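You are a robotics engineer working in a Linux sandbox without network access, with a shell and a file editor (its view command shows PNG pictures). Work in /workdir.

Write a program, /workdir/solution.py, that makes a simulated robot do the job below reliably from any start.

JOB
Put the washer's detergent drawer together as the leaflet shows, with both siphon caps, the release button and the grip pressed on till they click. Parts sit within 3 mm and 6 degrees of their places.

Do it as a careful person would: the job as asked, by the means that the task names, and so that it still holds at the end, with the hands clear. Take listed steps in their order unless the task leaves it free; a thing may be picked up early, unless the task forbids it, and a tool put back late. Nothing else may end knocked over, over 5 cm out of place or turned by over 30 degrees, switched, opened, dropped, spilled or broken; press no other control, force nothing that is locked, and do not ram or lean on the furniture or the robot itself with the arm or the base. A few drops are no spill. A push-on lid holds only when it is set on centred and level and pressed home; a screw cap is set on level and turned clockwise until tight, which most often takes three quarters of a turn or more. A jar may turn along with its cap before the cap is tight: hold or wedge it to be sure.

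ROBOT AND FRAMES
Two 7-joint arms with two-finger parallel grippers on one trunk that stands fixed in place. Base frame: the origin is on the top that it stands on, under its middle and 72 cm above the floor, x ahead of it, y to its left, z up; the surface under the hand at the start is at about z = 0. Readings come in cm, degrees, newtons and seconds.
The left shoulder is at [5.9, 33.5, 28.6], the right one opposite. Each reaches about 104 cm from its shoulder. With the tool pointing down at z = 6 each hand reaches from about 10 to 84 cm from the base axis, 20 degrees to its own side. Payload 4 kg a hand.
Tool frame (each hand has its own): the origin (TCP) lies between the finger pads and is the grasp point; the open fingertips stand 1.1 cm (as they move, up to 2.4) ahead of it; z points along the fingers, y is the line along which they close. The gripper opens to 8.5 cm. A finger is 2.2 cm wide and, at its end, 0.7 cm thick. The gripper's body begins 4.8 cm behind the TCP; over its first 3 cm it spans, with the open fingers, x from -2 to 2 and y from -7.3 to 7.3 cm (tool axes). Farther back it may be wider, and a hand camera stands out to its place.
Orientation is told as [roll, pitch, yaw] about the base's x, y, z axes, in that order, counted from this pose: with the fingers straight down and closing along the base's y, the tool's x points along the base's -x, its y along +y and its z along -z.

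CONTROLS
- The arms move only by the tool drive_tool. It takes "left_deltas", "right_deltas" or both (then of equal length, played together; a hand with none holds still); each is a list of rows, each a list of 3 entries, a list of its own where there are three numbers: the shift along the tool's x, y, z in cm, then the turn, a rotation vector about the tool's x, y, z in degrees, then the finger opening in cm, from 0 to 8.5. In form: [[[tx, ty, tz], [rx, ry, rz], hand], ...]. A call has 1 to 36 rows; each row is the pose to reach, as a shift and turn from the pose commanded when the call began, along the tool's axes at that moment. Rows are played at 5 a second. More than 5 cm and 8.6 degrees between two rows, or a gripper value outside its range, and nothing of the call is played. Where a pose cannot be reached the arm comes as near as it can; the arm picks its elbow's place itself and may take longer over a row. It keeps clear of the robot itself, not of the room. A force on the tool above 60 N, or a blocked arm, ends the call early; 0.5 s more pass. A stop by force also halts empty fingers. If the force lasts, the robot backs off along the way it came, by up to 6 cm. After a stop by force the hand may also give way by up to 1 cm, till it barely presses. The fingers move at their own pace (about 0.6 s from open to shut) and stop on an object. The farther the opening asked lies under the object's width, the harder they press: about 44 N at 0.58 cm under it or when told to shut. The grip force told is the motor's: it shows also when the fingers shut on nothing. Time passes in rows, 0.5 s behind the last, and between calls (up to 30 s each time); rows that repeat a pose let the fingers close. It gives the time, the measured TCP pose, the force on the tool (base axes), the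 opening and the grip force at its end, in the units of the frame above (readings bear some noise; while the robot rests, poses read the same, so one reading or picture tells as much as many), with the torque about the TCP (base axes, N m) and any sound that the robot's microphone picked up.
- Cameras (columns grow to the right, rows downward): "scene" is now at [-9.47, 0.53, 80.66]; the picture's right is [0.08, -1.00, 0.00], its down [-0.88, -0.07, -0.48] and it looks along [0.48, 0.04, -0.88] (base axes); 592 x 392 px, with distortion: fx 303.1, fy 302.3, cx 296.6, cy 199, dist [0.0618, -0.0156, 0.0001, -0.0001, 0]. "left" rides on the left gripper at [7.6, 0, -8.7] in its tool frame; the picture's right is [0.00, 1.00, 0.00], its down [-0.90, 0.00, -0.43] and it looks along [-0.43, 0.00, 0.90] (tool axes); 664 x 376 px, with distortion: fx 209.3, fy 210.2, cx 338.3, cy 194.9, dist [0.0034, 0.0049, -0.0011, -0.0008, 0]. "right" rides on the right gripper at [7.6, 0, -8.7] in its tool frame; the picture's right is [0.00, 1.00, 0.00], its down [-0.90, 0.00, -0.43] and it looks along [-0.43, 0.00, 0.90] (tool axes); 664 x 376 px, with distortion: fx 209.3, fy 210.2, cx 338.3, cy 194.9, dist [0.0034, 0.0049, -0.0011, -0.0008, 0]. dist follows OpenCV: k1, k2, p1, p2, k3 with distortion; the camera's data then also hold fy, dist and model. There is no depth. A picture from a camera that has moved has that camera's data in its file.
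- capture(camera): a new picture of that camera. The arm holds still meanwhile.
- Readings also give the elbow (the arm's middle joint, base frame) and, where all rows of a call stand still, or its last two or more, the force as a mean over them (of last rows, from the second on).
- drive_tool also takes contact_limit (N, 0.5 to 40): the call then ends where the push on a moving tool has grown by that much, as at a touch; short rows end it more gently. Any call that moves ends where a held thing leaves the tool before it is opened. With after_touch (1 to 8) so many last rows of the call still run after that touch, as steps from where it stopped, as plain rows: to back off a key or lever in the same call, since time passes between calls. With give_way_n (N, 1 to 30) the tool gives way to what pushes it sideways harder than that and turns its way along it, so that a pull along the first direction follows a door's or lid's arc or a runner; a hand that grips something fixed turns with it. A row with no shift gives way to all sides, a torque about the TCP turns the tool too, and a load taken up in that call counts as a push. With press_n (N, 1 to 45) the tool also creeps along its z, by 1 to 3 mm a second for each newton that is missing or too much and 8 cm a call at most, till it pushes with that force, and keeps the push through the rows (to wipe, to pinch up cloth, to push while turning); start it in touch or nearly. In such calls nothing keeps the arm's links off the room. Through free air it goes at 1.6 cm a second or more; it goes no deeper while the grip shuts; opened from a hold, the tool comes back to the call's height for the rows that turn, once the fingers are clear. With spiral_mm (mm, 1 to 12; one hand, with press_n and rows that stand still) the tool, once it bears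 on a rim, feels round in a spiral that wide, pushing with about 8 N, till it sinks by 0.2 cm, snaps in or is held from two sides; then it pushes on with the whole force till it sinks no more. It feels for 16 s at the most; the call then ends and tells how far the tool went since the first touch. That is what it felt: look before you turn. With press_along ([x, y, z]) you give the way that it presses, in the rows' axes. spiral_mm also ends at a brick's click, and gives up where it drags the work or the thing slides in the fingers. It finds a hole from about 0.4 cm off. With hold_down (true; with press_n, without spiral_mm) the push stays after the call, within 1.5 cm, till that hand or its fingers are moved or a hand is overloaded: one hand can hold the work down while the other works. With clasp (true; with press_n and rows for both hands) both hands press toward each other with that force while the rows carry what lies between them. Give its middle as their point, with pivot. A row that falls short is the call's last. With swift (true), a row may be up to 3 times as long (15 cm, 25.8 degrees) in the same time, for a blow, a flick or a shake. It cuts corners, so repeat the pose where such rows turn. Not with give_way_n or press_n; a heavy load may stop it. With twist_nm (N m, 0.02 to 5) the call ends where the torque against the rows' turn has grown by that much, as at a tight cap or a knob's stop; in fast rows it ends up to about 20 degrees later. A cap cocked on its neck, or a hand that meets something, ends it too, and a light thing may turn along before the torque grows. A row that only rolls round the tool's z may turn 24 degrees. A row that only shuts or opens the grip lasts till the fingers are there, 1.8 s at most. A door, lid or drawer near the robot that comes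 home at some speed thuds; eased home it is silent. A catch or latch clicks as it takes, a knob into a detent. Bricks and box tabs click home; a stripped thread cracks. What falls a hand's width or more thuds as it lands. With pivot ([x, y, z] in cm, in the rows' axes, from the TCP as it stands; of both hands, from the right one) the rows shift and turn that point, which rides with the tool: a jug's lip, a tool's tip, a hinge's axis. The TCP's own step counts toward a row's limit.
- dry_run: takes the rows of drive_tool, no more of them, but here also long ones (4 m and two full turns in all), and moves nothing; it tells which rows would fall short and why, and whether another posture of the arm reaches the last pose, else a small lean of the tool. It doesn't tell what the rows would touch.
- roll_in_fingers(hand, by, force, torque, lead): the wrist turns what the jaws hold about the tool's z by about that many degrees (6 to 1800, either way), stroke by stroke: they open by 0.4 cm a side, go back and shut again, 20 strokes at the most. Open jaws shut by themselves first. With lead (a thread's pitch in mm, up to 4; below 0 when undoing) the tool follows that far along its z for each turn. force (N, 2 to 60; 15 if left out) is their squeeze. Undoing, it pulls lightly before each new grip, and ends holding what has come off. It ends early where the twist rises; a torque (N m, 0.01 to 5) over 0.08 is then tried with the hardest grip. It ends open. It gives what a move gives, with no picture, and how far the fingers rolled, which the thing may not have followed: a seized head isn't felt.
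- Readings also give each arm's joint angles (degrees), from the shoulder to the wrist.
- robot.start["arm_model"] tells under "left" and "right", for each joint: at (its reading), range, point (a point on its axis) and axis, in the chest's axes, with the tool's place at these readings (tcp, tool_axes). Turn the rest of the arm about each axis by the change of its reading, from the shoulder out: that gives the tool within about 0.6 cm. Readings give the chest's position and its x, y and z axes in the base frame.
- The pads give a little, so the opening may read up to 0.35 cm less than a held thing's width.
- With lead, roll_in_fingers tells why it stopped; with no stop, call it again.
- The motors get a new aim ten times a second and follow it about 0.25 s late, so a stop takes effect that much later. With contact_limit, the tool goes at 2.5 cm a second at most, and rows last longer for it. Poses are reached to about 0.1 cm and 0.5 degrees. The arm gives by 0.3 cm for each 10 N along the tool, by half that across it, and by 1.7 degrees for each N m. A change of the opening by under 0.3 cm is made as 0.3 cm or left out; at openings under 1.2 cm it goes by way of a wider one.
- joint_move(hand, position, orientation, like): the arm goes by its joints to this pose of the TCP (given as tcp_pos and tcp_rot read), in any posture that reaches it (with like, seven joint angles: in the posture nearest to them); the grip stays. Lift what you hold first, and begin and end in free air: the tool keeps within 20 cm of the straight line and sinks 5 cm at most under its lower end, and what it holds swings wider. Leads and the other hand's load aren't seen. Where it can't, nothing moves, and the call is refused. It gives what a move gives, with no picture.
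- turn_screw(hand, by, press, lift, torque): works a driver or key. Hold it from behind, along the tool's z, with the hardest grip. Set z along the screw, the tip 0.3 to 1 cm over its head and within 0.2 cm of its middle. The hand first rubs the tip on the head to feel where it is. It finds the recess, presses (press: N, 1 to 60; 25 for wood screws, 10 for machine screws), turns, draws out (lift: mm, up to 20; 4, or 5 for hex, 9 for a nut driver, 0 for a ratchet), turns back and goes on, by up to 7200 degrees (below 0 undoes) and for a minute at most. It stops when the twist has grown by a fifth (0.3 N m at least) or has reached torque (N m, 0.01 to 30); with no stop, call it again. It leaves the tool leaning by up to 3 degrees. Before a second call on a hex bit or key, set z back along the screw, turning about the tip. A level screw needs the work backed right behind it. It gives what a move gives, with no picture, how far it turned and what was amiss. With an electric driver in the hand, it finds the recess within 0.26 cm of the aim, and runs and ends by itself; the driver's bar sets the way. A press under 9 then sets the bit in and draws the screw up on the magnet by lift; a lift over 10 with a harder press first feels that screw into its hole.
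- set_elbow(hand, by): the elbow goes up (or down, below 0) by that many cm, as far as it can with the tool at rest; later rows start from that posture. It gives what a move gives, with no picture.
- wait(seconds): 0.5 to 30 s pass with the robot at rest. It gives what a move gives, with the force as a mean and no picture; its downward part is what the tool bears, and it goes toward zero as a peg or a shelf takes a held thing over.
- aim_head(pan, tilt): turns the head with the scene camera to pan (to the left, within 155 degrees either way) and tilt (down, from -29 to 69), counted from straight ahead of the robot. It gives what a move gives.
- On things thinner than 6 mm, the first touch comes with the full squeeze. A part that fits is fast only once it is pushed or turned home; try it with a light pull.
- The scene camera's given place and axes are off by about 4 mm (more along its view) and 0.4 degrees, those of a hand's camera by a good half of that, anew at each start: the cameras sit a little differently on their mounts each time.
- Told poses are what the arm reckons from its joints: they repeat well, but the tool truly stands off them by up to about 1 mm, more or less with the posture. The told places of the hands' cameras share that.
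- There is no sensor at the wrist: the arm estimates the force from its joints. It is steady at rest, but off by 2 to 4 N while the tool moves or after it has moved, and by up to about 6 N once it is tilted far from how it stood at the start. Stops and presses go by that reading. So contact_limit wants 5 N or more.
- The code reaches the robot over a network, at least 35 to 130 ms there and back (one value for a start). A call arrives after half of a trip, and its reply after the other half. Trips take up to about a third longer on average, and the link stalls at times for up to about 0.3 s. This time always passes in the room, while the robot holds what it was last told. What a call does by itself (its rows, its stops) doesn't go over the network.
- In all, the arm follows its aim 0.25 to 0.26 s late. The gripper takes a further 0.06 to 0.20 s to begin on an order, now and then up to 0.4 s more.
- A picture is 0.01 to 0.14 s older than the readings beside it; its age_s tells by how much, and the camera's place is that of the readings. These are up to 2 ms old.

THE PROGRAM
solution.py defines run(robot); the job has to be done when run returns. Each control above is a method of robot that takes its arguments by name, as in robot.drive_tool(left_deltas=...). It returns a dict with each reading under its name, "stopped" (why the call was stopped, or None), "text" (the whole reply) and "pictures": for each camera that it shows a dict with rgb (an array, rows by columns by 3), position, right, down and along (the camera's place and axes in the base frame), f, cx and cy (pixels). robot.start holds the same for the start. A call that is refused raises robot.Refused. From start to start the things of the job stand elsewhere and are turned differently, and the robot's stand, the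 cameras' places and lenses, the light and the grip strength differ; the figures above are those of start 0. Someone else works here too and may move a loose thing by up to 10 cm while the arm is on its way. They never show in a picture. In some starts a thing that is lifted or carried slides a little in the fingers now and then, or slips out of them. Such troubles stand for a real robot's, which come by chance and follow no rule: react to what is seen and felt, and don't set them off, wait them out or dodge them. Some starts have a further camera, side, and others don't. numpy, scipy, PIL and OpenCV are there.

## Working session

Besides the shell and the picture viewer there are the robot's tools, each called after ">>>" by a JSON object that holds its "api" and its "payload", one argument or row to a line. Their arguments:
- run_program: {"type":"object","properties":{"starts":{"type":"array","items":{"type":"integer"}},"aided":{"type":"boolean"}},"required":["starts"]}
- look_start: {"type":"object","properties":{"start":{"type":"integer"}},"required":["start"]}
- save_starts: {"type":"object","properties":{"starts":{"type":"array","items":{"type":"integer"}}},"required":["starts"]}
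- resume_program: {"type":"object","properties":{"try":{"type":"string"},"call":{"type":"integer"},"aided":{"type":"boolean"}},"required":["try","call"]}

Start 0 reads:
time_s: 0.0
left_tcp_pos: [41.59, 19.62, 36.27]
left_tcp_rot: [0.0, 0.0, 0.1]
left_force: [0.0, 0.0, 0.0]
left_moment: [0.0, 0.0, 0.0]
left_width: 8.53
left_grip_force: 0.0
left_joint angles: [-9.9, 12.4, -38.4, 85.1, 7.7, 85.2, 151.4]
left_elbow: [14.41, 35.2, 69.8]
right_tcp_pos: [43.89, -13.77, 31.55]
right_tcp_rot: [0.0, -0.1, 0.1]
right_force: [0.0, 0.0, 0.0]
right_moment: [0.0, 0.0, 0.0]
right_width: 8.53
right_grip_force: 0.0
right_joint angles: [1.1, 19.8, -36.5, 84.9, 11.9, 79.0, 142.0]
right_elbow: [19.9, -33.39, 68.31]
chest position: [-0.01, -0.01, 28.61]
chest axes: [[1.0, 0.0004, 0.0], [-0.0004, 1.0, 0.0], [0.0, 0.0, 1.0]]
head pan, tilt: [4.7, 61.5]
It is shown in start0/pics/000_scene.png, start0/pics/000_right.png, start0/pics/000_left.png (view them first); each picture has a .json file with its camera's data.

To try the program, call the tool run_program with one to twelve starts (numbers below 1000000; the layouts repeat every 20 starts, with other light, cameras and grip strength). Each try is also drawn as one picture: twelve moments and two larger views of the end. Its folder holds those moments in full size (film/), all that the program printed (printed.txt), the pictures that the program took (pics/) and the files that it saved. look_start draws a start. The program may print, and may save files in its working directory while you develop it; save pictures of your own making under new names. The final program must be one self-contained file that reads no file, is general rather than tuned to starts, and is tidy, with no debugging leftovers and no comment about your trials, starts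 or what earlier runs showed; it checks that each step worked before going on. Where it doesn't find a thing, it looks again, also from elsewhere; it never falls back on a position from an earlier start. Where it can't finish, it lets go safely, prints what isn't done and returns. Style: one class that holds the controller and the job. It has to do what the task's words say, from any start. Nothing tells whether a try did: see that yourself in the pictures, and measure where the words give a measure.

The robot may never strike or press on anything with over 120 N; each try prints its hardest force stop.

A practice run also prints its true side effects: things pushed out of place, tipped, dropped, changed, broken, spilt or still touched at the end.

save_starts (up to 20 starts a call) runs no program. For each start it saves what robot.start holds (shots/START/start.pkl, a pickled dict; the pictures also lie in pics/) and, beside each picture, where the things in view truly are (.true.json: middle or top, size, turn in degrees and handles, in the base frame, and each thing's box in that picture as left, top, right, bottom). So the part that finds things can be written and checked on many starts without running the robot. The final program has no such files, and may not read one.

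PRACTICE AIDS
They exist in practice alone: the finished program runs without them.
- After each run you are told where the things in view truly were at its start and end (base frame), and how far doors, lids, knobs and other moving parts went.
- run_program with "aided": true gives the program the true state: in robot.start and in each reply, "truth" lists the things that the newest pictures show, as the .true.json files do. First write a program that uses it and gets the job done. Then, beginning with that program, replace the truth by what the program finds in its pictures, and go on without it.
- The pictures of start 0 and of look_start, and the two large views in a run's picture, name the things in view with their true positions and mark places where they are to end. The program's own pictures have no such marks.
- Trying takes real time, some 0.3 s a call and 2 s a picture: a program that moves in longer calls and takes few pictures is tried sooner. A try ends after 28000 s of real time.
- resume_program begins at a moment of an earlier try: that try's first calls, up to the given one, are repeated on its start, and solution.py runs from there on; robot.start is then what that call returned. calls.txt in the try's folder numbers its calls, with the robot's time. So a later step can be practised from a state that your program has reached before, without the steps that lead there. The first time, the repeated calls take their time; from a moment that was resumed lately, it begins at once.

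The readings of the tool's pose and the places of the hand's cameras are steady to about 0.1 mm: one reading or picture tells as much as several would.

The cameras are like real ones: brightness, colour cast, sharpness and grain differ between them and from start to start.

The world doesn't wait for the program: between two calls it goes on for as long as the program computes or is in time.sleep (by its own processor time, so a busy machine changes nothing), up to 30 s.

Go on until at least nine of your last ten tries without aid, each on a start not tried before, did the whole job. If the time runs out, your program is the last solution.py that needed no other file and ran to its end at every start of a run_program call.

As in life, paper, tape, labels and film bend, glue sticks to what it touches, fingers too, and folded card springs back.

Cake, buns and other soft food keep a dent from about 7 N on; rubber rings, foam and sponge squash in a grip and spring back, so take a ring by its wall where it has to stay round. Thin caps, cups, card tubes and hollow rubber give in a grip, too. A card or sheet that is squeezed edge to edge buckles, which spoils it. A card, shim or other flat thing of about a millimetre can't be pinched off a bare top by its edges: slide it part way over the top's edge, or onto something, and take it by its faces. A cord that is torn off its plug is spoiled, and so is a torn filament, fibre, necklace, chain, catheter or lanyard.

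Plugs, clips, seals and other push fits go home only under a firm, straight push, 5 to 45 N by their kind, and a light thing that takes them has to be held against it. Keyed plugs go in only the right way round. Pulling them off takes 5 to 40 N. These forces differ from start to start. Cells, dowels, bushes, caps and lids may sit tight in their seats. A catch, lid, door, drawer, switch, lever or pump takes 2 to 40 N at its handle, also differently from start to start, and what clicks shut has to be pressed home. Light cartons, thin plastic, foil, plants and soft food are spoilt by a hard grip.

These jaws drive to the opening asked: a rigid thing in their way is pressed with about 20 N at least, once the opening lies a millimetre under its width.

```bash
cd /workdir; ls -laR . | head -50; cat start0/pics/*.json; nproc; free -g; python3 -c "import cv2, numpy, scipy; print(cv2.__version__, numpy.__version__, scipy.__version__)"
```

```text
.:
total 16
drwxr-xr-x  4 agent agent 4096 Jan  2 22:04 .
drwxr-xr-x 22 root  root  4096 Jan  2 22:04 ..
drwxr-xr-x  2 agent agent 4096 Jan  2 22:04 pics
drwxr-xr-x  3 agent agent 4096 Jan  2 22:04 start0

./pics:
total 8
drwxr-xr-x 2 agent agent 4096 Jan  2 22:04 .
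drwxr-xr-x 4 agent agent 4096 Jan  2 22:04 ..

./start0:
total 12
drwxr-xr-x 3 agent agent 4096 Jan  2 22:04 .
drwxr-xr-x 4 agent agent 4096 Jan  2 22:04 ..
drwxr-xr-x 2 agent agent 4096 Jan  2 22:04 pics

./start0/pics:
total 1132
drwxr-xr-x 2 agent agent   4096 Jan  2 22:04 .
drwxr-xr-x 3 agent agent   4096 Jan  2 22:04 ..
-rw-r--r-- 1 agent agent    271 Jan  1  1970 000_left.json
-rw-r--r-- 1 agent agent 378588 Jan  1  1970 000_left.png
-rw-r--r-- 1 agent agent    272 Jan  1  1970 000_right.json
-rw-r--r-- 1 agent agent 403269 Jan  1  1970 000_right.png
-rw-r--r-- 1 agent agent    273 Jan  1  1970 000_scene.json
-rw-r--r-- 1 agent agent 348456 Jan  1  1970 000_scene.png
{"position": [34.04, 19.66, 44.86], "right": [-0.0004, 1.0, 0.0004], "down": [0.9026, 0.0003, 0.4305], "along": [0.4305, 0.0005, -0.9026], "f": 209.3, "cx": 338.3, "cy": 194.9, "fy": 210.2, "dist": [0.0034, 0.0049, -0.0011, -0.0008, 0], "model": "radial", "age_s": 0.042}{"position": [36.27, -13.85, 40.14], "right": [-0.0019, 1.0, 0.0007], "down": [0.9015, 0.0014, 0.4327], "along": [0.4327, 0.0014, -0.9015], "f": 209.3, "cx": 338.3, "cy": 194.9, "fy": 210.2, "dist": [0.0034, 0.0049, -0.0011, -0.0008, 0], "model": "radial", "age_s": 0.023}{"position": [-9.47, 0.53, 80.66], "right": [0.0828, -0.9966, 0.0], "down": [-0.8754, -0.0727, -0.4779], "along": [0.4763, 0.0396, -0.8784], "f": 303.1, "cx": 296.6, "cy": 199.0, "fy": 302.3, "dist": [0.0618, -0.0156, 0.0001, -0.0001, 0], "model": "radial", "age_s": 0.029}2
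               total        used        free      shared  buff/cache   available
Mem:               3           0           3           0           0           3
Swap:              0           0           0
4.12.0 2.3.5 1.16.1
```

View /workdir/start0/pics/000_scene.png

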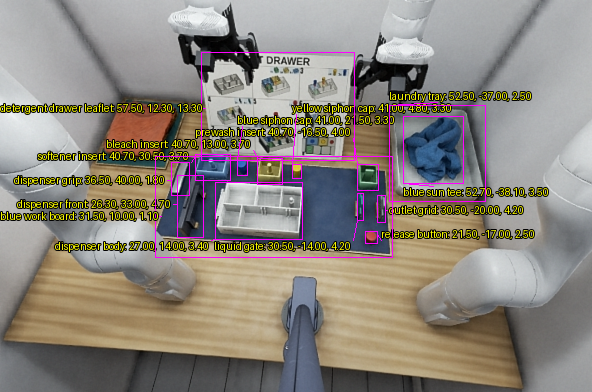

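View /workdir/start0/pics/000_right.png

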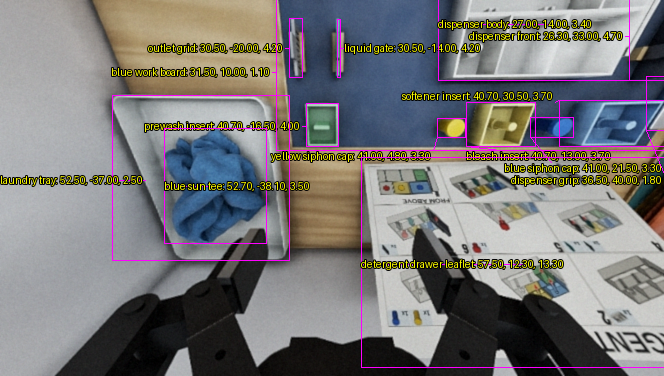

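View /workdir/start0/pics/000_left.png

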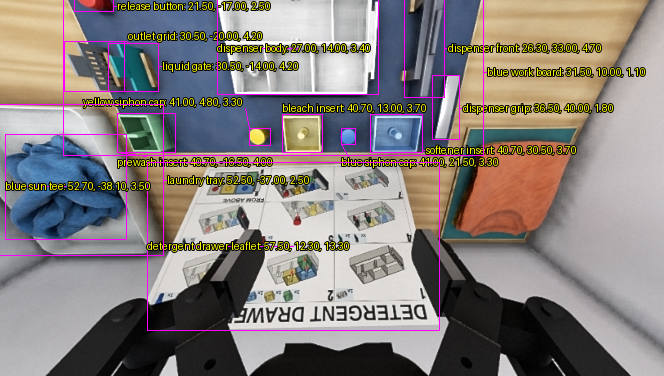

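>>> {"api": "save_starts", "payload": {
  "starts": [0,1,2,3,4,5,6,7,8,9,10,11,12,13,14,15,16,17,18,19]
}}

```text
shots/0: start.pkl, pics/000_scene.true.json, pics/000_right.true.json, pics/000_left.true.json
shots/1: start.pkl, pics/000_scene.true.json, pics/000_right.true.json, pics/000_left.true.json
shots/2: start.pkl, pics/000_scene.true.json, pics/000_right.true.json, pics/000_left.true.json
shots/3: start.pkl, pics/000_scene.true.json, pics/000_right.true.json, pics/000_left.true.json
shots/4: start.pkl, pics/000_scene.true.json, pics/000_right.true.json, pics/000_left.true.json
shots/5: start.pkl, pics/000_scene.true.json, pics/000_right.true.json, pics/000_left.true.json
shots/6: start.pkl, pics/000_scene.true.json, pics/000_right.true.json, pics/000_left.true.json
shots/7: start.pkl, pics/000_scene.true.json, pics/000_right.true.json, pics/000_left.true.json
shots/8: start.pkl, pics/000_scene.true.json, pics/000_right.true.json, pics/000_left.true.json
shots/9: start.pkl, pics/000_scene.true.json, pics/000_right.true.json, pics/000_left.true.json
shots/10: start.pkl, pics/000_scene.true.json, pics/000_right.true.json, pics/000_left.true.json
shots/11: start.pkl, pics/000_scene.true.json, pics/000_right.true.json, pics/000_left.true.json
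shots/12: start.pkl, pics/000_scene.true.json, pics/000_right.true.json, pics/000_left.true.json
shots/13: start.pkl, pics/000_scene.true.json, pics/000_right.true.json, pics/000_left.true.json
shots/14: start.pkl, pics/000_scene.true.json, pics/000_right.true.json, pics/000_left.true.json
shots/15: start.pkl, pics/000_scene.true.json, pics/000_right.true.json, pics/000_left.true.json
shots/16: start.pkl, pics/000_scene.true.json, pics/000_right.true.json, pics/000_left.true.json
shots/17: start.pkl, pics/000_scene.true.json, pics/000_right.true.json, pics/000_left.true.json
shots/18: start.pkl, pics/000_scene.true.json, pics/000_right.true.json, pics/000_left.true.json
shots/19: start.pkl, pics/000_scene.true.json, pics/000_right.true.json, pics/000_left.true.json
```

```bash
cd /workdir; ls -R shots/0; python3 -c "
import json
for c in ['scene']:
    d=json.load(open('shots/0/pics/000_%s.true.json'%c))
    print(json.dumps(d,indent=0)[:200])
    for t in (d if isinstance(d,list) else d.items()): print(t)
import pickle
s=pickle.load(open('shots/0/start.pkl','rb'))
for k,v in s.items():
    if k!='pictures': print(k,v)
for k,v in s['pictures'].items(): print(k,{a:b for a,b in v.items() if a!='rgb'})
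"
```

```text
shots/0:
pics
start.pkl

shots/0/pics:
000_left.json
000_left.png
000_left.true.json
000_right.json
000_right.png
000_right.true.json
000_scene.json
000_scene.png
000_scene.true.json
{
"time_s": 0.0,
"things": [
{
"name": "softener insert",
"centre": [
40.7,
30.5,
3.7
],
"size": [
8.4,
6.4,
5.6
],
"yaw": -90.0,
"tilt": 0,
"foot_top_z": [
0.9,
6.5
],
"box": [
195,
154,
230,
180
]
}
('time_s', 0.0)
('things', [{'name': 'softener insert', 'centre': [40.7, 30.5, 3.7], 'size': [8.4, 6.4, 5.6], 'yaw': -90.0, 'tilt': 0, 'foot_top_z': [0.9, 6.5], 'box': [195, 154, 230, 180]}, {'name': 'bleach insert', 'centre': [40.7, 13.0, 3.7], 'size': [6.7, 6.4, 5.6], 'yaw': -90.0, 'tilt': 0, 'foot_top_z': [0.9, 6.5], 'box': [257, 158, 282, 184]}, {'name': 'prewash insert', 'centre': [40.7, -16.5, 4.0], 'size': [5.1, 6.4, 6.2], 'yaw': -90.0, 'tilt': 0, 'foot_top_z': [0.9, 7.1], 'box': [357, 164, 378, 190]}, {'name': 'liquid gate', 'centre': [30.5, -14.0, 4.2], 'size': [0.4, 6.4, 6.6], 'yaw': -90.0, 'tilt': 0, 'foot_top_z': [0.9, 7.5], 'box': [357, 193, 363, 220]}, {'name': 'outlet grid', 'centre': [30.5, -20.0, 4.2], 'size': [0.4, 6.4, 6.6], 'yaw': -90.0, 'tilt': 0, 'foot_top_z': [0.9, 7.5], 'box': [377, 195, 385, 222]}, {'name': 'dispenser front', 'centre': [26.3, 33.0, 4.7], 'size': [2.4, 16.4, 7.6], 'yaw': -90.0, 'tilt': 0, 'foot_top_z': [0.9, 8.5], 'box': [177, 175, 203, 237]}, {'name': 'blue siphon cap', 'centre': [41.0, 21.5, 3.3], 'size': [2.8, 2.8, 4.7], 'yaw': -90.0, 'tilt': 0, 'foot_top_z': [0.9, 5.6], 'box': [237, 160, 247, 175]}, {'name': 'yellow siphon cap', 'centre': [41.0, 4.8, 3.3], 'size': [2.8, 2.8, 4.7], 'yaw': -90.0, 'tilt': 0, 'foot_top_z': [0.9, 5.6], 'box': [292, 164, 301, 178]}, {'name': 'release button', 'centre': [21.5, -17.0, 2.5], 'size': [2.8, 2.8,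 3.2], 'yaw': -90.0, 'tilt': 0, 'foot_top_z': [0.9, 4.1], 'box': [365, 231, 377, 243]}, {'name': 'dispenser grip', 'centre': [36.5, 40.0, 1.8], 'size': [2.4, 11.0, 1.7], 'yaw': -90.0, 'tilt': 0, 'foot_top_z': [0.9, 2.6], 'box': [171, 162, 189, 195]}, {'name': 'detergent drawer leaflet', 'centre': [57.5, 12.3, 13.3], 'size': [42.0, 19.3, 26.5], 'yaw': -89.0, 'tilt': 0, 'foot_top_z': [0.0, 26.5], 'box': [201, 52, 354, 160]}, {'name': 'dispenser body', 'centre': [27.0, 14.0, 3.4], 'size': [23.0, 14.0, 5.0], 'yaw': -90.0, 'tilt': 0, 'foot_top_z': [0.9, 5.9], 'box': [215, 182, 302, 239]}, {'name': 'blue sun tee', 'centre': [52.7, -38.1, 3.5], 'corners': [[41.7, -35.6, 1.1], [46.0, -44.9, 1.0], [61.8, -43.6, 1.6], [56.5, -28.7, 2.3]], 'top_z': 9.9, 'own_corners': [[43.5, -35.9, 0.5], [61.7, -34.0, 0.6], [57.6, -37.5, 0.5], [48.8, -39.3, 0.5]], 'lies_open': 0.19, 'neck': [59.1, -41.1, 1.5], 'box': [403, 116, 463, 183]}, {'name': 'blue work board', 'centre': [31.5, 10.0, 1.1], 'size': [66.0, 28.0, 2.1], 'yaw': -90.0, 'tilt': 0, 'foot_top_z': [0.0, 2.1], 'box': [155, 156, 392, 257]}, {'name': 'laundry tray', 'centre': [52.5, -37.0, 2.5], 'size': [32.0, 23.5, 5.0], 'yaw': -180.0, 'tilt': 0, 'foot_top_z': [0.0, 5.0], 'box': [389, 105, 485, 201]}])
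stopped None
text time_s: 0.0
left_tcp_pos: [41.59, 19.62, 36.27]
left_tcp_rot: [0.0, 0.0, 0.1]
left_force: [0.0, 0.0, 0.0]
left_moment: [0.0, 0.0, 0.0]
left_width: 8.53
left_grip_force: 0.0
left_joint angles: [-9.9, 12.4, -38.4, 85.1, 7.7, 85.2, 151.4]
left_elbow: [14.41, 35.2, 69.8]
right_tcp_pos: [43.89, -13.77, 31.55]
right_tcp_rot: [0.0, -0.1, 0.1]
right_force: [0.0, 0.0, 0.0]
right_moment: [0.0, 0.0, 0.0]
right_width: 8.53
right_grip_force: 0.0
right_joint angles: [1.1, 19.8, -36.5, 84.9, 11.9, 79.0, 142.0]
right_elbow: [19.9, -33.39, 68.31]
chest position: [-0.01, -0.01, 28.61]
chest axes: [[1.0, 0.0004, 0.0], [-0.0004, 1.0, 0.0], [0.0, 0.0, 1.0]]
head pan, tilt: [4.7, 61.5]
time_s 0.0
left_tcp_pos [41.59, 19.62, 36.27]
left_tcp_rot [0.0, 0.0, 0.1]
left_force [0.0, 0.0, 0.0]
left_moment [0.0, 0.0, 0.0]
left_width 8.53
left_grip_force 0.0
left_joint angles [-9.9, 12.4, -38.4, 85.1, 7.7, 85.2, 151.4]
left_elbow [14.41, 35.2, 69.8]
right_tcp_pos [43.89, -13.77, 31.55]
right_tcp_rot [0.0, -0.1, 0.1]
right_force [0.0, 0.0, 0.0]
right_moment [0.0, 0.0, 0.0]
right_width 8.53
right_grip_force 0.0
right_joint angles [1.1, 19.8, -36.5, 84.9, 11.9, 79.0, 142.0]
right_elbow [19.9, -33.39, 68.31]
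chest position [-0.01, -0.01, 28.61]
chest axes [[1.0, 0.0004, 0.0], [-0.0004, 1.0, 0.0], [0.0, 0.0, 1.0]]
head pan, tilt [4.7, 61.5]
arm_model {'left': {'at': [-9.91, 12.36, -38.44, 85.09, 7.67, 85.18, 151.44], 'range': [[-175.0, 175.0], [-126.0, 126.0], [-175.0, 175.0], [2.0, 145.0], [-175.0, 175.0], [-117.0, 117.0], [-175.0, 175.0]], 'point': [[6.0, 33.0, -12.83], [5.91, 33.53, 0.0], [10.23, 34.93, 20.55], [14.38, 35.15, 41.19], [32.33, 24.68, 39.53], [41.6, 19.62, 38.65], [41.6, 19.6, 21.9]], 'axis': [[0.0, 0.0, -1.0], [-0.1722, 0.9851, 0.0], [0.2109, 0.0369, 0.9768], [0.4633, 0.8762, -0.1331], [0.8756, -0.4757, -0.0835], [0.4774, 0.8787, -0.0001], [0.0004, -0.0003, -1.0]], 'slides': [False, False, False, False, False, False, False], 'tcp': [41.6, 19.6, 7.7], 'tool_axes': [[-1.0, -0.0008, -0.0004], [-0.0008, 1.0, -0.0003], [0.0004, -0.0003, -1.0]]}, 'right': {'at': [1.09, 19.83, -36.45, 84.93, 11.93, 79.02, 141.96], 'range': [[-175.0, 175.0], [-126.0, 126.0], [-175.0, 175.0], [2.0, 145.0], [-175.0, 175.0], [-117.0, 117.0], [-175.0, 175.0]], 'point': [[6.0, -33.0, -12.83], [6.01, -33.54, 0.0], [13.16, -34.04, 19.79], [19.93, -33.4, 39.71], [35.66, -20.25, 35.91], [43.83, -13.81, 33.91], [43.86, -13.79, 17.17]], 'axis': [[0.0, 0.0, 1.0], [-0.0191, 0.9998, 0.0], [-0.3392, -0.0065, -0.9407], [-0.5741, 0.7936, 0.2016], [-0.7723, -0.6066, 0.1886], [-0.618, 0.7862, -0.0015], [-0.0024, 0.0, 1.0]], 'slides': [False, False, False, False, False, False, False], 'tcp': [43.89, -13.79, 2.96], 'tool_axes': [[-1.0, -0.0022, -0.0024], [-0.0022, 1.0, 0.0], [0.0024, 0.0, -1.0]]}}
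scene {'position': array([-9.47,  0.53, 80.66]), 'right': array([ 0.0828, -0.9966,  0.    ]), 'down': array([-0.8754, -0.0727, -0.4779]), 'along': array([ 0.4763,  0.0396, -0.8784]), 'f': 303.1, 'cx': 296.6, 'cy': 199.0, 'fy': 302.3, 'dist': array([ 0.0618, -0.0156,  0.0001, -0.0001,  0.    ]), 'model': 'radial', 'age_s': 0.029}
right {'position': array([ 36.27, -13.85,  40.14]), 'right': array([-1.9e-03,  1.0e+00,  7.0e-04]), 'down': array([0.9015, 0.0014, 0.4327]), 'along': array([ 0.4327,  0.0014, -0.9015]), 'f': 209.3, 'cx': 338.3, 'cy': 194.9, 'fy': 210.2, 'dist': array([ 0.0034,  0.0049, -0.0011, -0.0008,  0.    ]), 'model': 'radial', 'age_s': 0.023}
left {'position': array([34.04, 19.66, 44.86]), 'right': array([-4.e-04,  1.e+00,  4.e-04]), 'down': array([9.026e-01, 3.000e-04, 4.305e-01]), 'along': array([ 4.305e-01,  5.000e-04, -9.026e-01]), 'f': 209.3, 'cx': 338.3, 'cy': 194.9, 'fy': 210.2, 'dist': array([ 0.0034,  0.0049, -0.0011, -0.0008,  0.    ]), 'model': 'radial', 'age_s': 0.042}
```

```bash
cd /workdir; mkdir -p tmp; python3 -c "
import json,pickle,numpy as np,cv2
for i in range(20):
    s=pickle.load(open(f'shots/{i}/start.pkl','rb'))
    print('---',i,list(s['pictures']),s['left_tcp_pos'],s['left_tcp_rot'],s['right_tcp_pos'],s['chest position'],s['head pan, tilt'],s['pictures']['scene']['position'], s['pictures']['left']['f'], s['pictures']['left']['rgb'].shape)
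    d=json.load(open(f'shots/{i}/pics/000_scene.true.json'))
    print('  ','; '.join('%s %s %s'%(t['name'].replace('dispenser ','').replace(' insert','').replace(' siphon',''),t['centre'],t.get('yaw')) for t in d['things']))
ims=[cv2.imread(f'shots/{i}/pics/000_scene.png') for i in range(20)]
print([a.shape for a in ims])
ims=[cv2.resize(a,(592,392)) for a in ims]
cv2.imwrite('tmp/a.png',np.vstack([np.hstack(ims[r*3:r*3+3]) for r in range(3)]))
"
```

```text
--- 0 ['scene', 'right', 'left'] [41.59, 19.62, 36.27] [0.0, 0.0, 0.1] [43.89, -13.77, 31.55] [-0.01, -0.01, 28.61] [4.7, 61.5] [-9.47  0.53 80.66] 209.3 (376, 664, 3)
   softener [40.7, 30.5, 3.7] -90.0; bleach [40.7, 13.0, 3.7] -90.0; prewash [40.7, -16.5, 4.0] -90.0; liquid gate [30.5, -14.0, 4.2] -90.0; outlet grid [30.5, -20.0, 4.2] -90.0; front [26.3, 33.0, 4.7] -90.0; blue cap [41.0, 21.5, 3.3] -90.0; yellow cap [41.0, 4.8, 3.3] -90.0; release button [21.5, -17.0, 2.5] -90.0; grip [36.5, 40.0, 1.8] -90.0; detergent drawer leaflet [57.5, 12.3, 13.3] -89.0; body [27.0, 14.0, 3.4] -90.0; blue sun tee [52.7, -38.1, 3.5] None; blue work board [31.5, 10.0, 1.1] -90.0; laundry tray [52.5, -37.0, 2.5] -180.0
--- 1 ['scene', 'right', 'left'] [42.69, 17.06, 34.33] [0.0, 0.0, 0.0] [43.05, -16.21, 28.15] [-0.01, 0.0, 28.57] [13.0, 60.3] [-9.49  1.5  80.79] 209.3 (376, 664, 3)
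   softener [40.7, 30.5, 3.7] -90.0; bleach [40.7, 13.0, 3.7] -90.0; prewash [40.7, -16.5, 4.0] -90.0; liquid gate [30.5, -14.0, 4.2] -90.0; outlet grid [30.5, -20.0, 4.2] -90.0; front [26.3, 33.0, 4.7] -90.0; blue cap [41.0, 21.5, 3.3] -90.0; yellow cap [41.0, 4.8, 3.3] -90.0; release button [21.5, -17.0, 2.5] -90.0; grip [36.5, 40.0, 1.8] -90.0; detergent drawer leaflet [57.4, 13.8, 13.3] -90.0; blue sun tee [52.7, -38.1, 3.5] None; body [27.0, 14.0, 3.4] -90.0; laundry tray [52.5, -37.0, 2.5] -180.0; blue work board [31.5, 10.0, 1.1] -90.0
--- 2 ['scene', 'right', 'left'] [48.61, 24.38, 28.25] [0.0, -0.1, 0.1] [42.75, -16.77, 35.32] [-0.01, -0.01, 28.59] [22.3, 68.8] [-10.78   2.14  79.88] 209.3 (376, 664, 3)
   softener [40.7, 30.5, 3.7] -90.0; bleach [40.7, 13.0, 3.7] -90.0; prewash [40.7, -16.5, 4.0] -90.0; liquid gate [30.5, -14.0, 4.2] -90.0; outlet grid [30.5, -20.0, 4.2] -90.0; front [26.3, 33.0, 4.7] -90.0; blue cap [41.0, 21.5, 3.3] -90.0; yellow cap [41.0, 4.8, 3.3] -90.0; release button [21.5, -17.0, 2.5] -90.0; grip [36.5, 40.0, 1.8] -90.0; detergent drawer leaflet [57.8, 6.8, 13.3] -89.0; body [27.0, 14.0, 3.4] -90.0; blue work board [31.5, 10.0, 1.1] -90.0; blue sun tee [52.7, -38.1, 3.5] None; folded orange tee [53.5, 56.6, 4.0] -89.0; laundry tray [52.5, -37.0, 2.5] -180.0
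--- 3 ['scene', 'right', 'left'] [39.43, 23.72, 35.07] [0.0, -0.1, 0.1] [44.2, -12.52, 34.27] [-0.0, 0.0, 28.58] [7.9, 59.6] [-9.29  0.92 80.88] 209.3 (376, 664, 3)
   softener [40.7, 30.5, 3.7] -90.0; bleach [40.7, 13.0, 3.7] -90.0; prewash [40.7, -16.5, 4.0] -90.0; liquid gate [30.5, -14.0, 4.2] -90.0; outlet grid [30.5, -20.0, 4.2] -90.0; front [26.3, 33.0, 4.7] -90.0; blue cap [41.0, 21.5, 3.3] -90.0; yellow cap [41.0, 4.8, 3.3] -90.0; release button [21.5, -17.0, 2.5] -90.0; grip [36.5, 40.0, 1.8] -90.0; detergent drawer leaflet [57.6, 17.1, 13.3] -91.0; body [27.0, 14.0, 3.4] -90.0; blue work board [31.5, 10.0, 1.1] -90.0; blue sun tee [52.7, -38.1, 3.5] None; laundry tray [52.5, -37.0, 2.5] -180.0
--- 4 ['scene', 'right', 'left'] [51.61, 27.09, 29.17] [0.0, 0.0, 0.0] [44.55, -11.42, 29.92] [-0.01, -0.0, 28.57] [18.4, 66.4] [-10.36   1.87  80.13] 209.3 (376, 664, 3)
   softener [40.7, 30.5, 3.7] -90.0; bleach [40.7, 13.0, 3.7] -90.0; prewash [40.7, -16.5, 4.0] -90.0; liquid gate [30.5, -14.0, 4.2] -90.0; outlet grid [30.5, -20.0, 4.2] -90.0; front [26.3, 33.0, 4.7] -90.0; blue cap [41.0, 21.5, 3.3] -90.0; yellow cap [41.0, 4.8, 3.3] -90.0; release button [21.5, -17.0, 2.5] -90.0; grip [36.5, 40.0, 1.8] -90.0; detergent drawer leaflet [57.5, 5.3, 13.3] -90.0; body [27.0, 14.0, 3.4] -90.0; blue sun tee [52.6, -38.2, 3.5] None; blue work board [31.5, 10.0, 1.1] -90.0; folded orange tee [53.5, 56.5, 4.0] -89.0; laundry tray [52.5, -37.0, 2.5] 180.0
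--- 5 ['scene', 'right', 'left'] [41.83, 19.11, 35.15] [0.0, 0.0, 0.0] [43.39, -15.18, 35.51] [-0.01, 0.0, 28.57] [14.9, 68.8] [-10.55   1.44  79.88] 209.3 (376, 664, 3)
   softener [40.7, 30.5, 3.7] -90.0; bleach [40.7, 13.0, 3.7] -90.0; prewash [40.7, -16.5, 4.0] -90.0; liquid gate [30.5, -14.0, 4.2] -90.0; outlet grid [30.5, -20.0, 4.2] -90.0; front [26.3, 33.0, 4.7] -90.0; blue cap [41.0, 21.5, 3.3] -90.0; yellow cap [41.0, 4.8, 3.3] -90.0; release button [21.5, -17.0, 2.5] -90.0; grip [36.5, 40.0, 1.8] -90.0; detergent drawer leaflet [58.2, 10.9, 13.3] -91.0; body [27.0, 14.0, 3.4] -90.0; blue work board [31.5, 10.0, 1.1] -90.0; blue sun tee [52.6, -38.2, 3.5] None; laundry tray [52.5, -37.0, 2.5] 180.0
--- 6 ['scene', 'right', 'left'] [41.73, 19.3, 31.99] [0.0, 0.0, 0.0] [42.43, -17.68, 30.29] [-0.0, -0.01, 28.58] [12.1, 51.3] [-8.52  1.6  81.92] 209.3 (376, 664, 3)
   softener [40.7, 30.5, 3.7] -90.0; bleach [40.7, 13.0, 3.7] -90.0; prewash [40.7, -16.5, 4.0] -90.0; liquid gate [30.5, -14.0, 4.2] -90.0; outlet grid [30.5, -20.0, 4.2] -90.0; front [26.3, 33.0, 4.7] -90.0; blue cap [41.0, 21.5, 3.3] -90.0; yellow cap [41.0, 4.8, 3.3] -90.0; release button [21.5, -17.0, 2.5] -90.0; grip [36.5, 40.0, 1.8] -90.0; detergent drawer leaflet [57.4, 11.0, 13.3] -90.0; body [27.0, 14.0, 3.4] -90.0; blue work board [31.5, 10.0, 1.1] -90.0; blue sun tee [52.6, -38.2, 3.5] None; laundry tray [52.5, -37.0, 2.5] 180.0
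--- 7 ['scene', 'right', 'left'] [42.38, 17.93, 32.66] [0.0, 0.0, 0.1] [43.84, -14.0, 29.76] [0.0, -0.0, 28.56] [-2.6, 60.6] [-9.35 -0.31 80.76] 209.3 (376, 664, 3)
   softener [40.7, 30.5, 3.7] -90.0; bleach [40.7, 13.0, 3.7] -90.0; prewash [40.7, -16.5, 4.0] -90.0; liquid gate [30.5, -14.0, 4.2] -90.0; outlet grid [30.5, -20.0, 4.2] -90.0; front [26.3, 33.0, 4.7] -90.0; blue cap [41.0, 21.5, 3.3] -90.0; yellow cap [41.0, 4.8, 3.3] -90.0; release button [21.5, -17.0, 2.5] -90.0; grip [36.5, 40.0, 1.8] -90.0; detergent drawer leaflet [58.3, 10.0, 13.3] -90.0; body [27.0, 14.0, 3.4] -90.0; blue work board [31.5, 10.0, 1.1] -90.0; blue sun tee [52.7, -38.1, 3.5] None; laundry tray [52.5, -37.0, 2.5] -180.0
--- 8 ['scene', 'right', 'left'] [47.91, 25.59, 27.12] [0.0, 0.0, 0.0] [41.94, -18.84, 32.9] [-0.01, -0.01, 28.6] [18.9, 67.7] [-10.54   1.87  79.99] 209.3 (376, 664, 3)
   softener [40.7, 30.5, 3.7] -90.0; bleach [40.7, 13.0, 3.7] -90.0; prewash [40.7, -16.5, 4.0] -90.0; liquid gate [30.5, -14.0, 4.2] -90.0; outlet grid [30.5, -20.0, 4.2] -90.0; front [26.3, 33.0, 4.7] -90.0; blue cap [41.0, 21.5, 3.3] -90.0; yellow cap [41.0, 4.8, 3.3] -90.0; release button [21.5, -17.0, 2.5] -90.0; grip [36.5, 40.0, 1.8] -90.0; detergent drawer leaflet [57.8, 11.4, 13.3] -92.0; body [27.0, 14.0, 3.4] -90.0; blue work board [31.5, 10.0, 1.1] -90.0; blue sun tee [52.6, -38.2, 3.5] None; laundry tray [52.5, -37.0, 2.5] 180.0; folded orange tee [53.5, 56.5, 4.0] -89.0
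--- 9 ['scene', 'right', 'left'] [53.34, 27.04, 26.59] [-0.1, -0.1, 0.1] [44.69, -10.81, 31.96] [0.01, -0.0, 28.57] [-4.7, 60.2] [-9.33 -0.56 80.8 ] 209.3 (376, 664, 3)
   softener [40.7, 30.5, 3.7] -90.0; bleach [40.7, 13.0, 3.7] -90.0; prewash [40.7, -16.5, 4.0] -90.0; liquid gate [30.5, -14.0, 4.2] -90.0; outlet grid [30.5, -20.0, 4.2] -90.0; front [26.3, 33.0, 4.7] -90.0; blue cap [41.0, 21.5, 3.3] -90.0; yellow cap [41.0, 4.8, 3.3] -90.0; release button [21.5, -17.0, 2.5] -90.0; grip [36.5, 40.0, 1.8] -90.0; detergent drawer leaflet [56.8, 7.3, 13.3] -90.0; folded orange tee [53.5, 56.6, 4.0] -89.0; body [27.0, 14.0, 3.4] -90.0; blue work board [31.5, 10.0, 1.1] -90.0; folded yellow tee [54.5, 57.0, 1.9] -91.0; teal work board [54.0, 57.0, 0.5] -90.0
--- 10 ['scene', 'right', 'left'] [39.93, 22.74, 29.83] [0.0, 0.0, -0.1] [44.45, -11.87, 27.66] [-0.0, -0.0, 28.58] [4.1, 62.4] [-9.57  0.46 80.56] 209.3 (376, 664, 3)
   softener [40.7, 30.5, 3.7] -90.0; bleach [40.7, 13.0, 3.7] -90.0; prewash [40.7, -16.5, 4.0] -90.0; liquid gate [30.5, -14.0, 4.2] -90.0; outlet grid [30.5, -20.0, 4.2] -90.0; front [26.3, 33.0, 4.7] -90.0; blue cap [41.0, 21.5, 3.3] -90.0; yellow cap [41.0, 4.8, 3.3] -90.0; release button [21.5, -17.0, 2.5] -90.0; grip [36.5, 40.0, 1.8] -90.0; detergent drawer leaflet [57.8, 9.0, 13.3] -90.0; body [27.0, 14.0, 3.4] -90.0; blue work board [31.5, 10.0, 1.1] -90.0; blue sun tee [52.7, -38.1, 3.5] None; laundry tray [52.5, -37.0, 2.5] -180.0; folded orange tee [53.5, 56.6, 4.0] -89.0
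--- 11 ['scene', 'right', 'left'] [38.91, 24.56, 30.4] [-0.1, -0.1, 0.1] [43.91, -13.67, 32.15] [0.01, -0.0, 28.59] [6.2, 66.9] [-10.16   0.63  80.07] 209.3 (376, 664, 3)
   softener [40.7, 30.5, 3.7] -90.0; bleach [40.7, 13.0, 3.7] -90.0; prewash [40.7, -16.5, 4.0] -90.0; liquid gate [30.5, -14.0, 4.2] -90.0; outlet grid [30.5, -20.0, 4.2] -90.0; front [26.3, 33.0, 4.7] -90.0; blue cap [41.0, 21.5, 3.3] -90.0; yellow cap [41.0, 4.8, 3.3] -90.0; release button [21.5, -17.0, 2.5] -90.0; grip [36.5, 40.0, 1.8] -90.0; body [27.0, 14.0, 3.4] -90.0; detergent drawer leaflet [57.6, 8.0, 13.3] -92.0; blue work board [31.5, 10.0, 1.1] -90.0; blue sun tee [52.7, -38.1, 3.5] None; laundry tray [52.5, -37.0, 2.5] -180.0; folded orange tee [53.5, 56.6, 4.0] -89.0
--- 12 ['scene', 'right', 'left'] [49.42, 29.36, 27.65] [0.0, -0.1, 0.0] [44.09, -13.35, 34.18] [-0.0, 0.01, 28.59] [14.1, 62.2] [-9.73  1.58 80.58] 209.3 (376, 664, 3)
   softener [40.7, 30.5, 3.7] -90.0; bleach [40.7, 13.0, 3.7] -90.0; prewash [40.7, -16.5, 4.0] -90.0; liquid gate [30.5, -14.0, 4.2] -90.0; outlet grid [30.5, -20.0, 4.2] -90.0; front [26.3, 33.0, 4.7] -90.0; blue cap [41.0, 21.5, 3.3] -90.0; yellow cap [41.0, 4.8, 3.3] -90.0; release button [21.5, -17.0, 2.5] -90.0; grip [36.5, 40.0, 1.8] -90.0; detergent drawer leaflet [58.0, 9.0, 13.3] -92.0; folded orange tee [53.5, 56.5, 4.0] -89.0; body [27.0, 14.0, 3.4] -90.0; blue work board [31.5, 10.0, 1.1] -90.0; folded yellow tee [54.5, 56.9, 1.9] -91.0; teal work board [54.0, 57.0, 0.5] -90.0
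--- 13 ['scene', 'right', 'left'] [49.25, 22.9, 31.42] [0.1, 0.0, 0.0] [43.68, -14.4, 25.82] [0.01, 0.0, 28.56] [19.8, 54.0] [-9.06  2.5  81.57] 209.3 (376, 664, 3)
   softener [40.7, 30.5, 3.7] -90.0; bleach [40.7, 13.0, 3.7] -90.0; prewash [40.7, -16.5, 4.0] -90.0; liquid gate [30.5, -14.0, 4.2] -90.0; outlet grid [30.5, -20.0, 4.2] -90.0; front [26.3, 33.0, 4.7] -90.0; blue cap [41.0, 21.5, 3.3] -90.0; yellow cap [41.0, 4.8, 3.3] -90.0; release button [21.5, -17.0, 2.5] -90.0; grip [36.5, 40.0, 1.8] -90.0; detergent drawer leaflet [57.6, 10.3, 13.3] -89.0; blue sun tee [52.6, -38.2, 3.5] None; laundry tray [52.5, -37.0, 2.5] 180.0; blue work board [31.5, 10.0, 1.1] -90.0; body [27.0, 14.0, 3.4] -90.0; folded orange tee [53.5, 56.5, 4.0] -89.0
--- 14 ['scene', 'right', 'left'] [46.9, 27.43, 36.73] [0.0, 0.0, 0.0] [43.99, -13.53, 26.16] [0.0, -0.01, 28.58] [9.0, 61.4] [-9.52  1.03 80.67] 209.3 (376, 664, 3)
   softener [40.7, 30.5, 3.7] -90.0; bleach [40.7, 13.0, 3.7] -90.0; prewash [40.7, -16.5, 4.0] -90.0; liquid gate [30.5, -14.0, 4.2] -90.0; outlet grid [30.5, -20.0, 4.2] -90.0; front [26.3, 33.0, 4.7] -90.0; blue cap [41.0, 21.5, 3.3] -90.0; yellow cap [41.0, 4.8, 3.3] -90.0; release button [21.5, -17.0, 2.5] -90.0; grip [36.5, 40.0, 1.8] -90.0; detergent drawer leaflet [57.5, 10.2, 13.3] -89.0; blue sun tee [52.6, -38.2, 3.5] None; laundry tray [52.5, -37.0, 2.5] 180.0; blue work board [31.5, 10.0, 1.1] -90.0; body [27.0, 14.0, 3.4] -90.0; folded orange tee [53.5, 56.5, 4.0] -89.0
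--- 15 ['scene', 'right', 'left'] [41.47, 19.71, 32.18] [-0.1, 0.0, 0.0] [42.7, -17.01, 31.89] [0.0, 0.04, 28.59] [8.6, 64.6] [-9.9   0.91 80.31] 209.3 (376, 664, 3)
   softener [40.7, 30.5, 3.7] -90.0; bleach [40.7, 13.0, 3.7] -90.0; prewash [40.7, -16.5, 4.0] -90.0; liquid gate [30.5, -14.0, 4.2] -90.0; outlet grid [30.5, -20.0, 4.2] -90.0; front [26.3, 33.0, 4.7] -90.0; blue cap [41.0, 21.5, 3.3] -90.0; yellow cap [41.0, 4.8, 3.3] -90.0; release button [21.5, -17.0, 2.5] -90.0; grip [36.5, 40.0, 1.8] -90.0; detergent drawer leaflet [57.5, 8.6, 13.3] -89.0; body [27.0, 14.0, 3.4] -90.0; blue work board [31.5, 10.0, 1.1] -90.0; blue sun tee [52.6, -38.2, 3.5] None; laundry tray [52.5, -37.0, 2.5] 180.0
--- 16 ['scene', 'right', 'left'] [41.77, 19.21, 28.22] [0.0, 0.0, 0.0] [36.06, -10.69, 34.9] [-0.01, 0.01, 28.58] [13.2, 61.6] [-9.63  1.49 80.65] 209.3 (376, 664, 3)
   softener [40.7, 30.5, 3.7] -90.0; bleach [40.7, 13.0, 3.7] -90.0; prewash [40.7, -16.5, 4.0] -90.0; liquid gate [30.5, -14.0, 4.2] -90.0; outlet grid [30.5, -20.0, 4.2] -90.0; front [26.3, 33.0, 4.7] -90.0; blue cap [41.0, 21.5, 3.3] -90.0; yellow cap [41.0, 4.8, 3.3] -90.0; release button [21.5, -17.0, 2.5] -90.0; grip [36.5, 40.0, 1.8] -90.0; detergent drawer leaflet [57.5, 10.0, 13.3] -90.0; body [27.0, 14.0, 3.4] -90.0; blue work board [31.5, 10.0, 1.1] -90.0; blue sun tee [52.6, -38.2, 3.5] None
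--- 17 ['scene', 'right', 'left'] [42.3, 17.99, 28.02] [0.0, 0.0, 0.1] [44.19, -12.68, 30.09] [-0.0, -0.01, 28.57] [7.5, 61.6] [-9.51  0.85 80.65] 209.3 (376, 664, 3)
   softener [40.7, 30.5, 3.7] -90.0; bleach [40.7, 13.0, 3.7] -90.0; prewash [40.7, -16.5, 4.0] -90.0; liquid gate [30.5, -14.0, 4.2] -90.0; outlet grid [30.5, -20.0, 4.2] -90.0; front [26.3, 33.0, 4.7] -90.0; blue cap [41.0, 21.5, 3.3] -90.0; yellow cap [41.0, 4.8, 3.3] -90.0; release button [21.5, -17.0, 2.5] -90.0; grip [36.5, 40.0, 1.8] -90.0; detergent drawer leaflet [57.5, 10.0, 13.3] -90.0; body [27.0, 14.0, 3.4] -90.0; blue work board [31.5, 10.0, 1.1] -90.0; blue sun tee [52.7, -38.1, 3.5] None; laundry tray [52.5, -37.0, 2.5] -180.0
--- 18 ['scene', 'right', 'left'] [52.3, 27.32, 27.84] [-0.3, 0.1, 0.1] [49.82, -21.77, 30.39] [0.0, -0.0, 28.58] [4.9, 62.5] [-9.59  0.54 80.54] 209.3 (376, 664, 3)
   softener [40.7, 30.5, 3.7] -90.0; bleach [40.7, 13.0, 3.7] -90.0; prewash [40.7, -16.5, 4.0] -90.0; liquid gate [30.5, -14.0, 4.2] -90.0; outlet grid [30.5, -20.0, 4.2] -90.0; front [26.3, 33.0, 4.7] -90.0; blue cap [41.0, 21.5, 3.3] -90.0; yellow cap [41.0, 4.8, 3.3] -90.0; release button [21.5, -17.0, 2.5] -90.0; grip [36.5, 40.0, 1.8] -90.0; detergent drawer leaflet [57.5, 10.0, 13.3] -90.0; blue sun tee [52.7, -38.1, 3.5] None; laundry tray [52.5, -37.0, 2.5] -180.0; folded orange tee [53.5, 56.6, 4.0] -89.0; body [27.0, 14.0, 3.4] -90.0; blue work board [31.5, 10.0, 1.1] -90.0
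--- 19 ['scene', 'right', 'left'] [39.62, 23.37, 30.1] [-0.1, -0.1, 0.2] [42.14, -18.43, 36.74] [0.0, 0.0, 28.58] [2.2, 60.8] [-9.36  0.25 80.74] 209.3 (376, 664, 3)
   softener [40.7, 30.5, 3.7] -90.0; bleach [40.7, 13.0, 3.7] -90.0; prewash [40.7, -16.5, 4.0] -90.0; liquid gate [30.5, -14.0, 4.2] -90.0; outlet grid [30.5, -20.0, 4.2] -90.0; front [26.3, 33.0, 4.7] -90.0; blue cap [41.0, 21.5, 3.3] -90.0; yellow cap [41.0, 4.8, 3.3] -90.0; release button [21.5, -17.0, 2.5] -90.0; grip [36.5, 40.0, 1.8] -90.0; detergent drawer leaflet [57.5, 10.0, 13.3] -90.0; body [27.0, 14.0, 3.4] -90.0; blue work board [31.5, 10.0, 1.1] -90.0; blue sun tee [52.7, -38.1, 3.5] None; laundry tray [52.5, -37.0, 2.5] -180.0; folded orange tee [53.5, 56.6, 4.0] -89.0
[(392, 592, 3), (392, 592, 3), (392, 592, 3), (392, 592, 3), (392, 592, 3), (392, 592, 3), (392, 592, 3), (392, 592, 3), (392, 592, 3), (392, 592, 3), (392, 592, 3), (392, 592, 3), (392, 592, 3), (392, 592, 3), (392, 592, 3), (392, 592, 3), (392, 592, 3), (392, 592, 3), (392, 592, 3), (392, 592, 3)]
```

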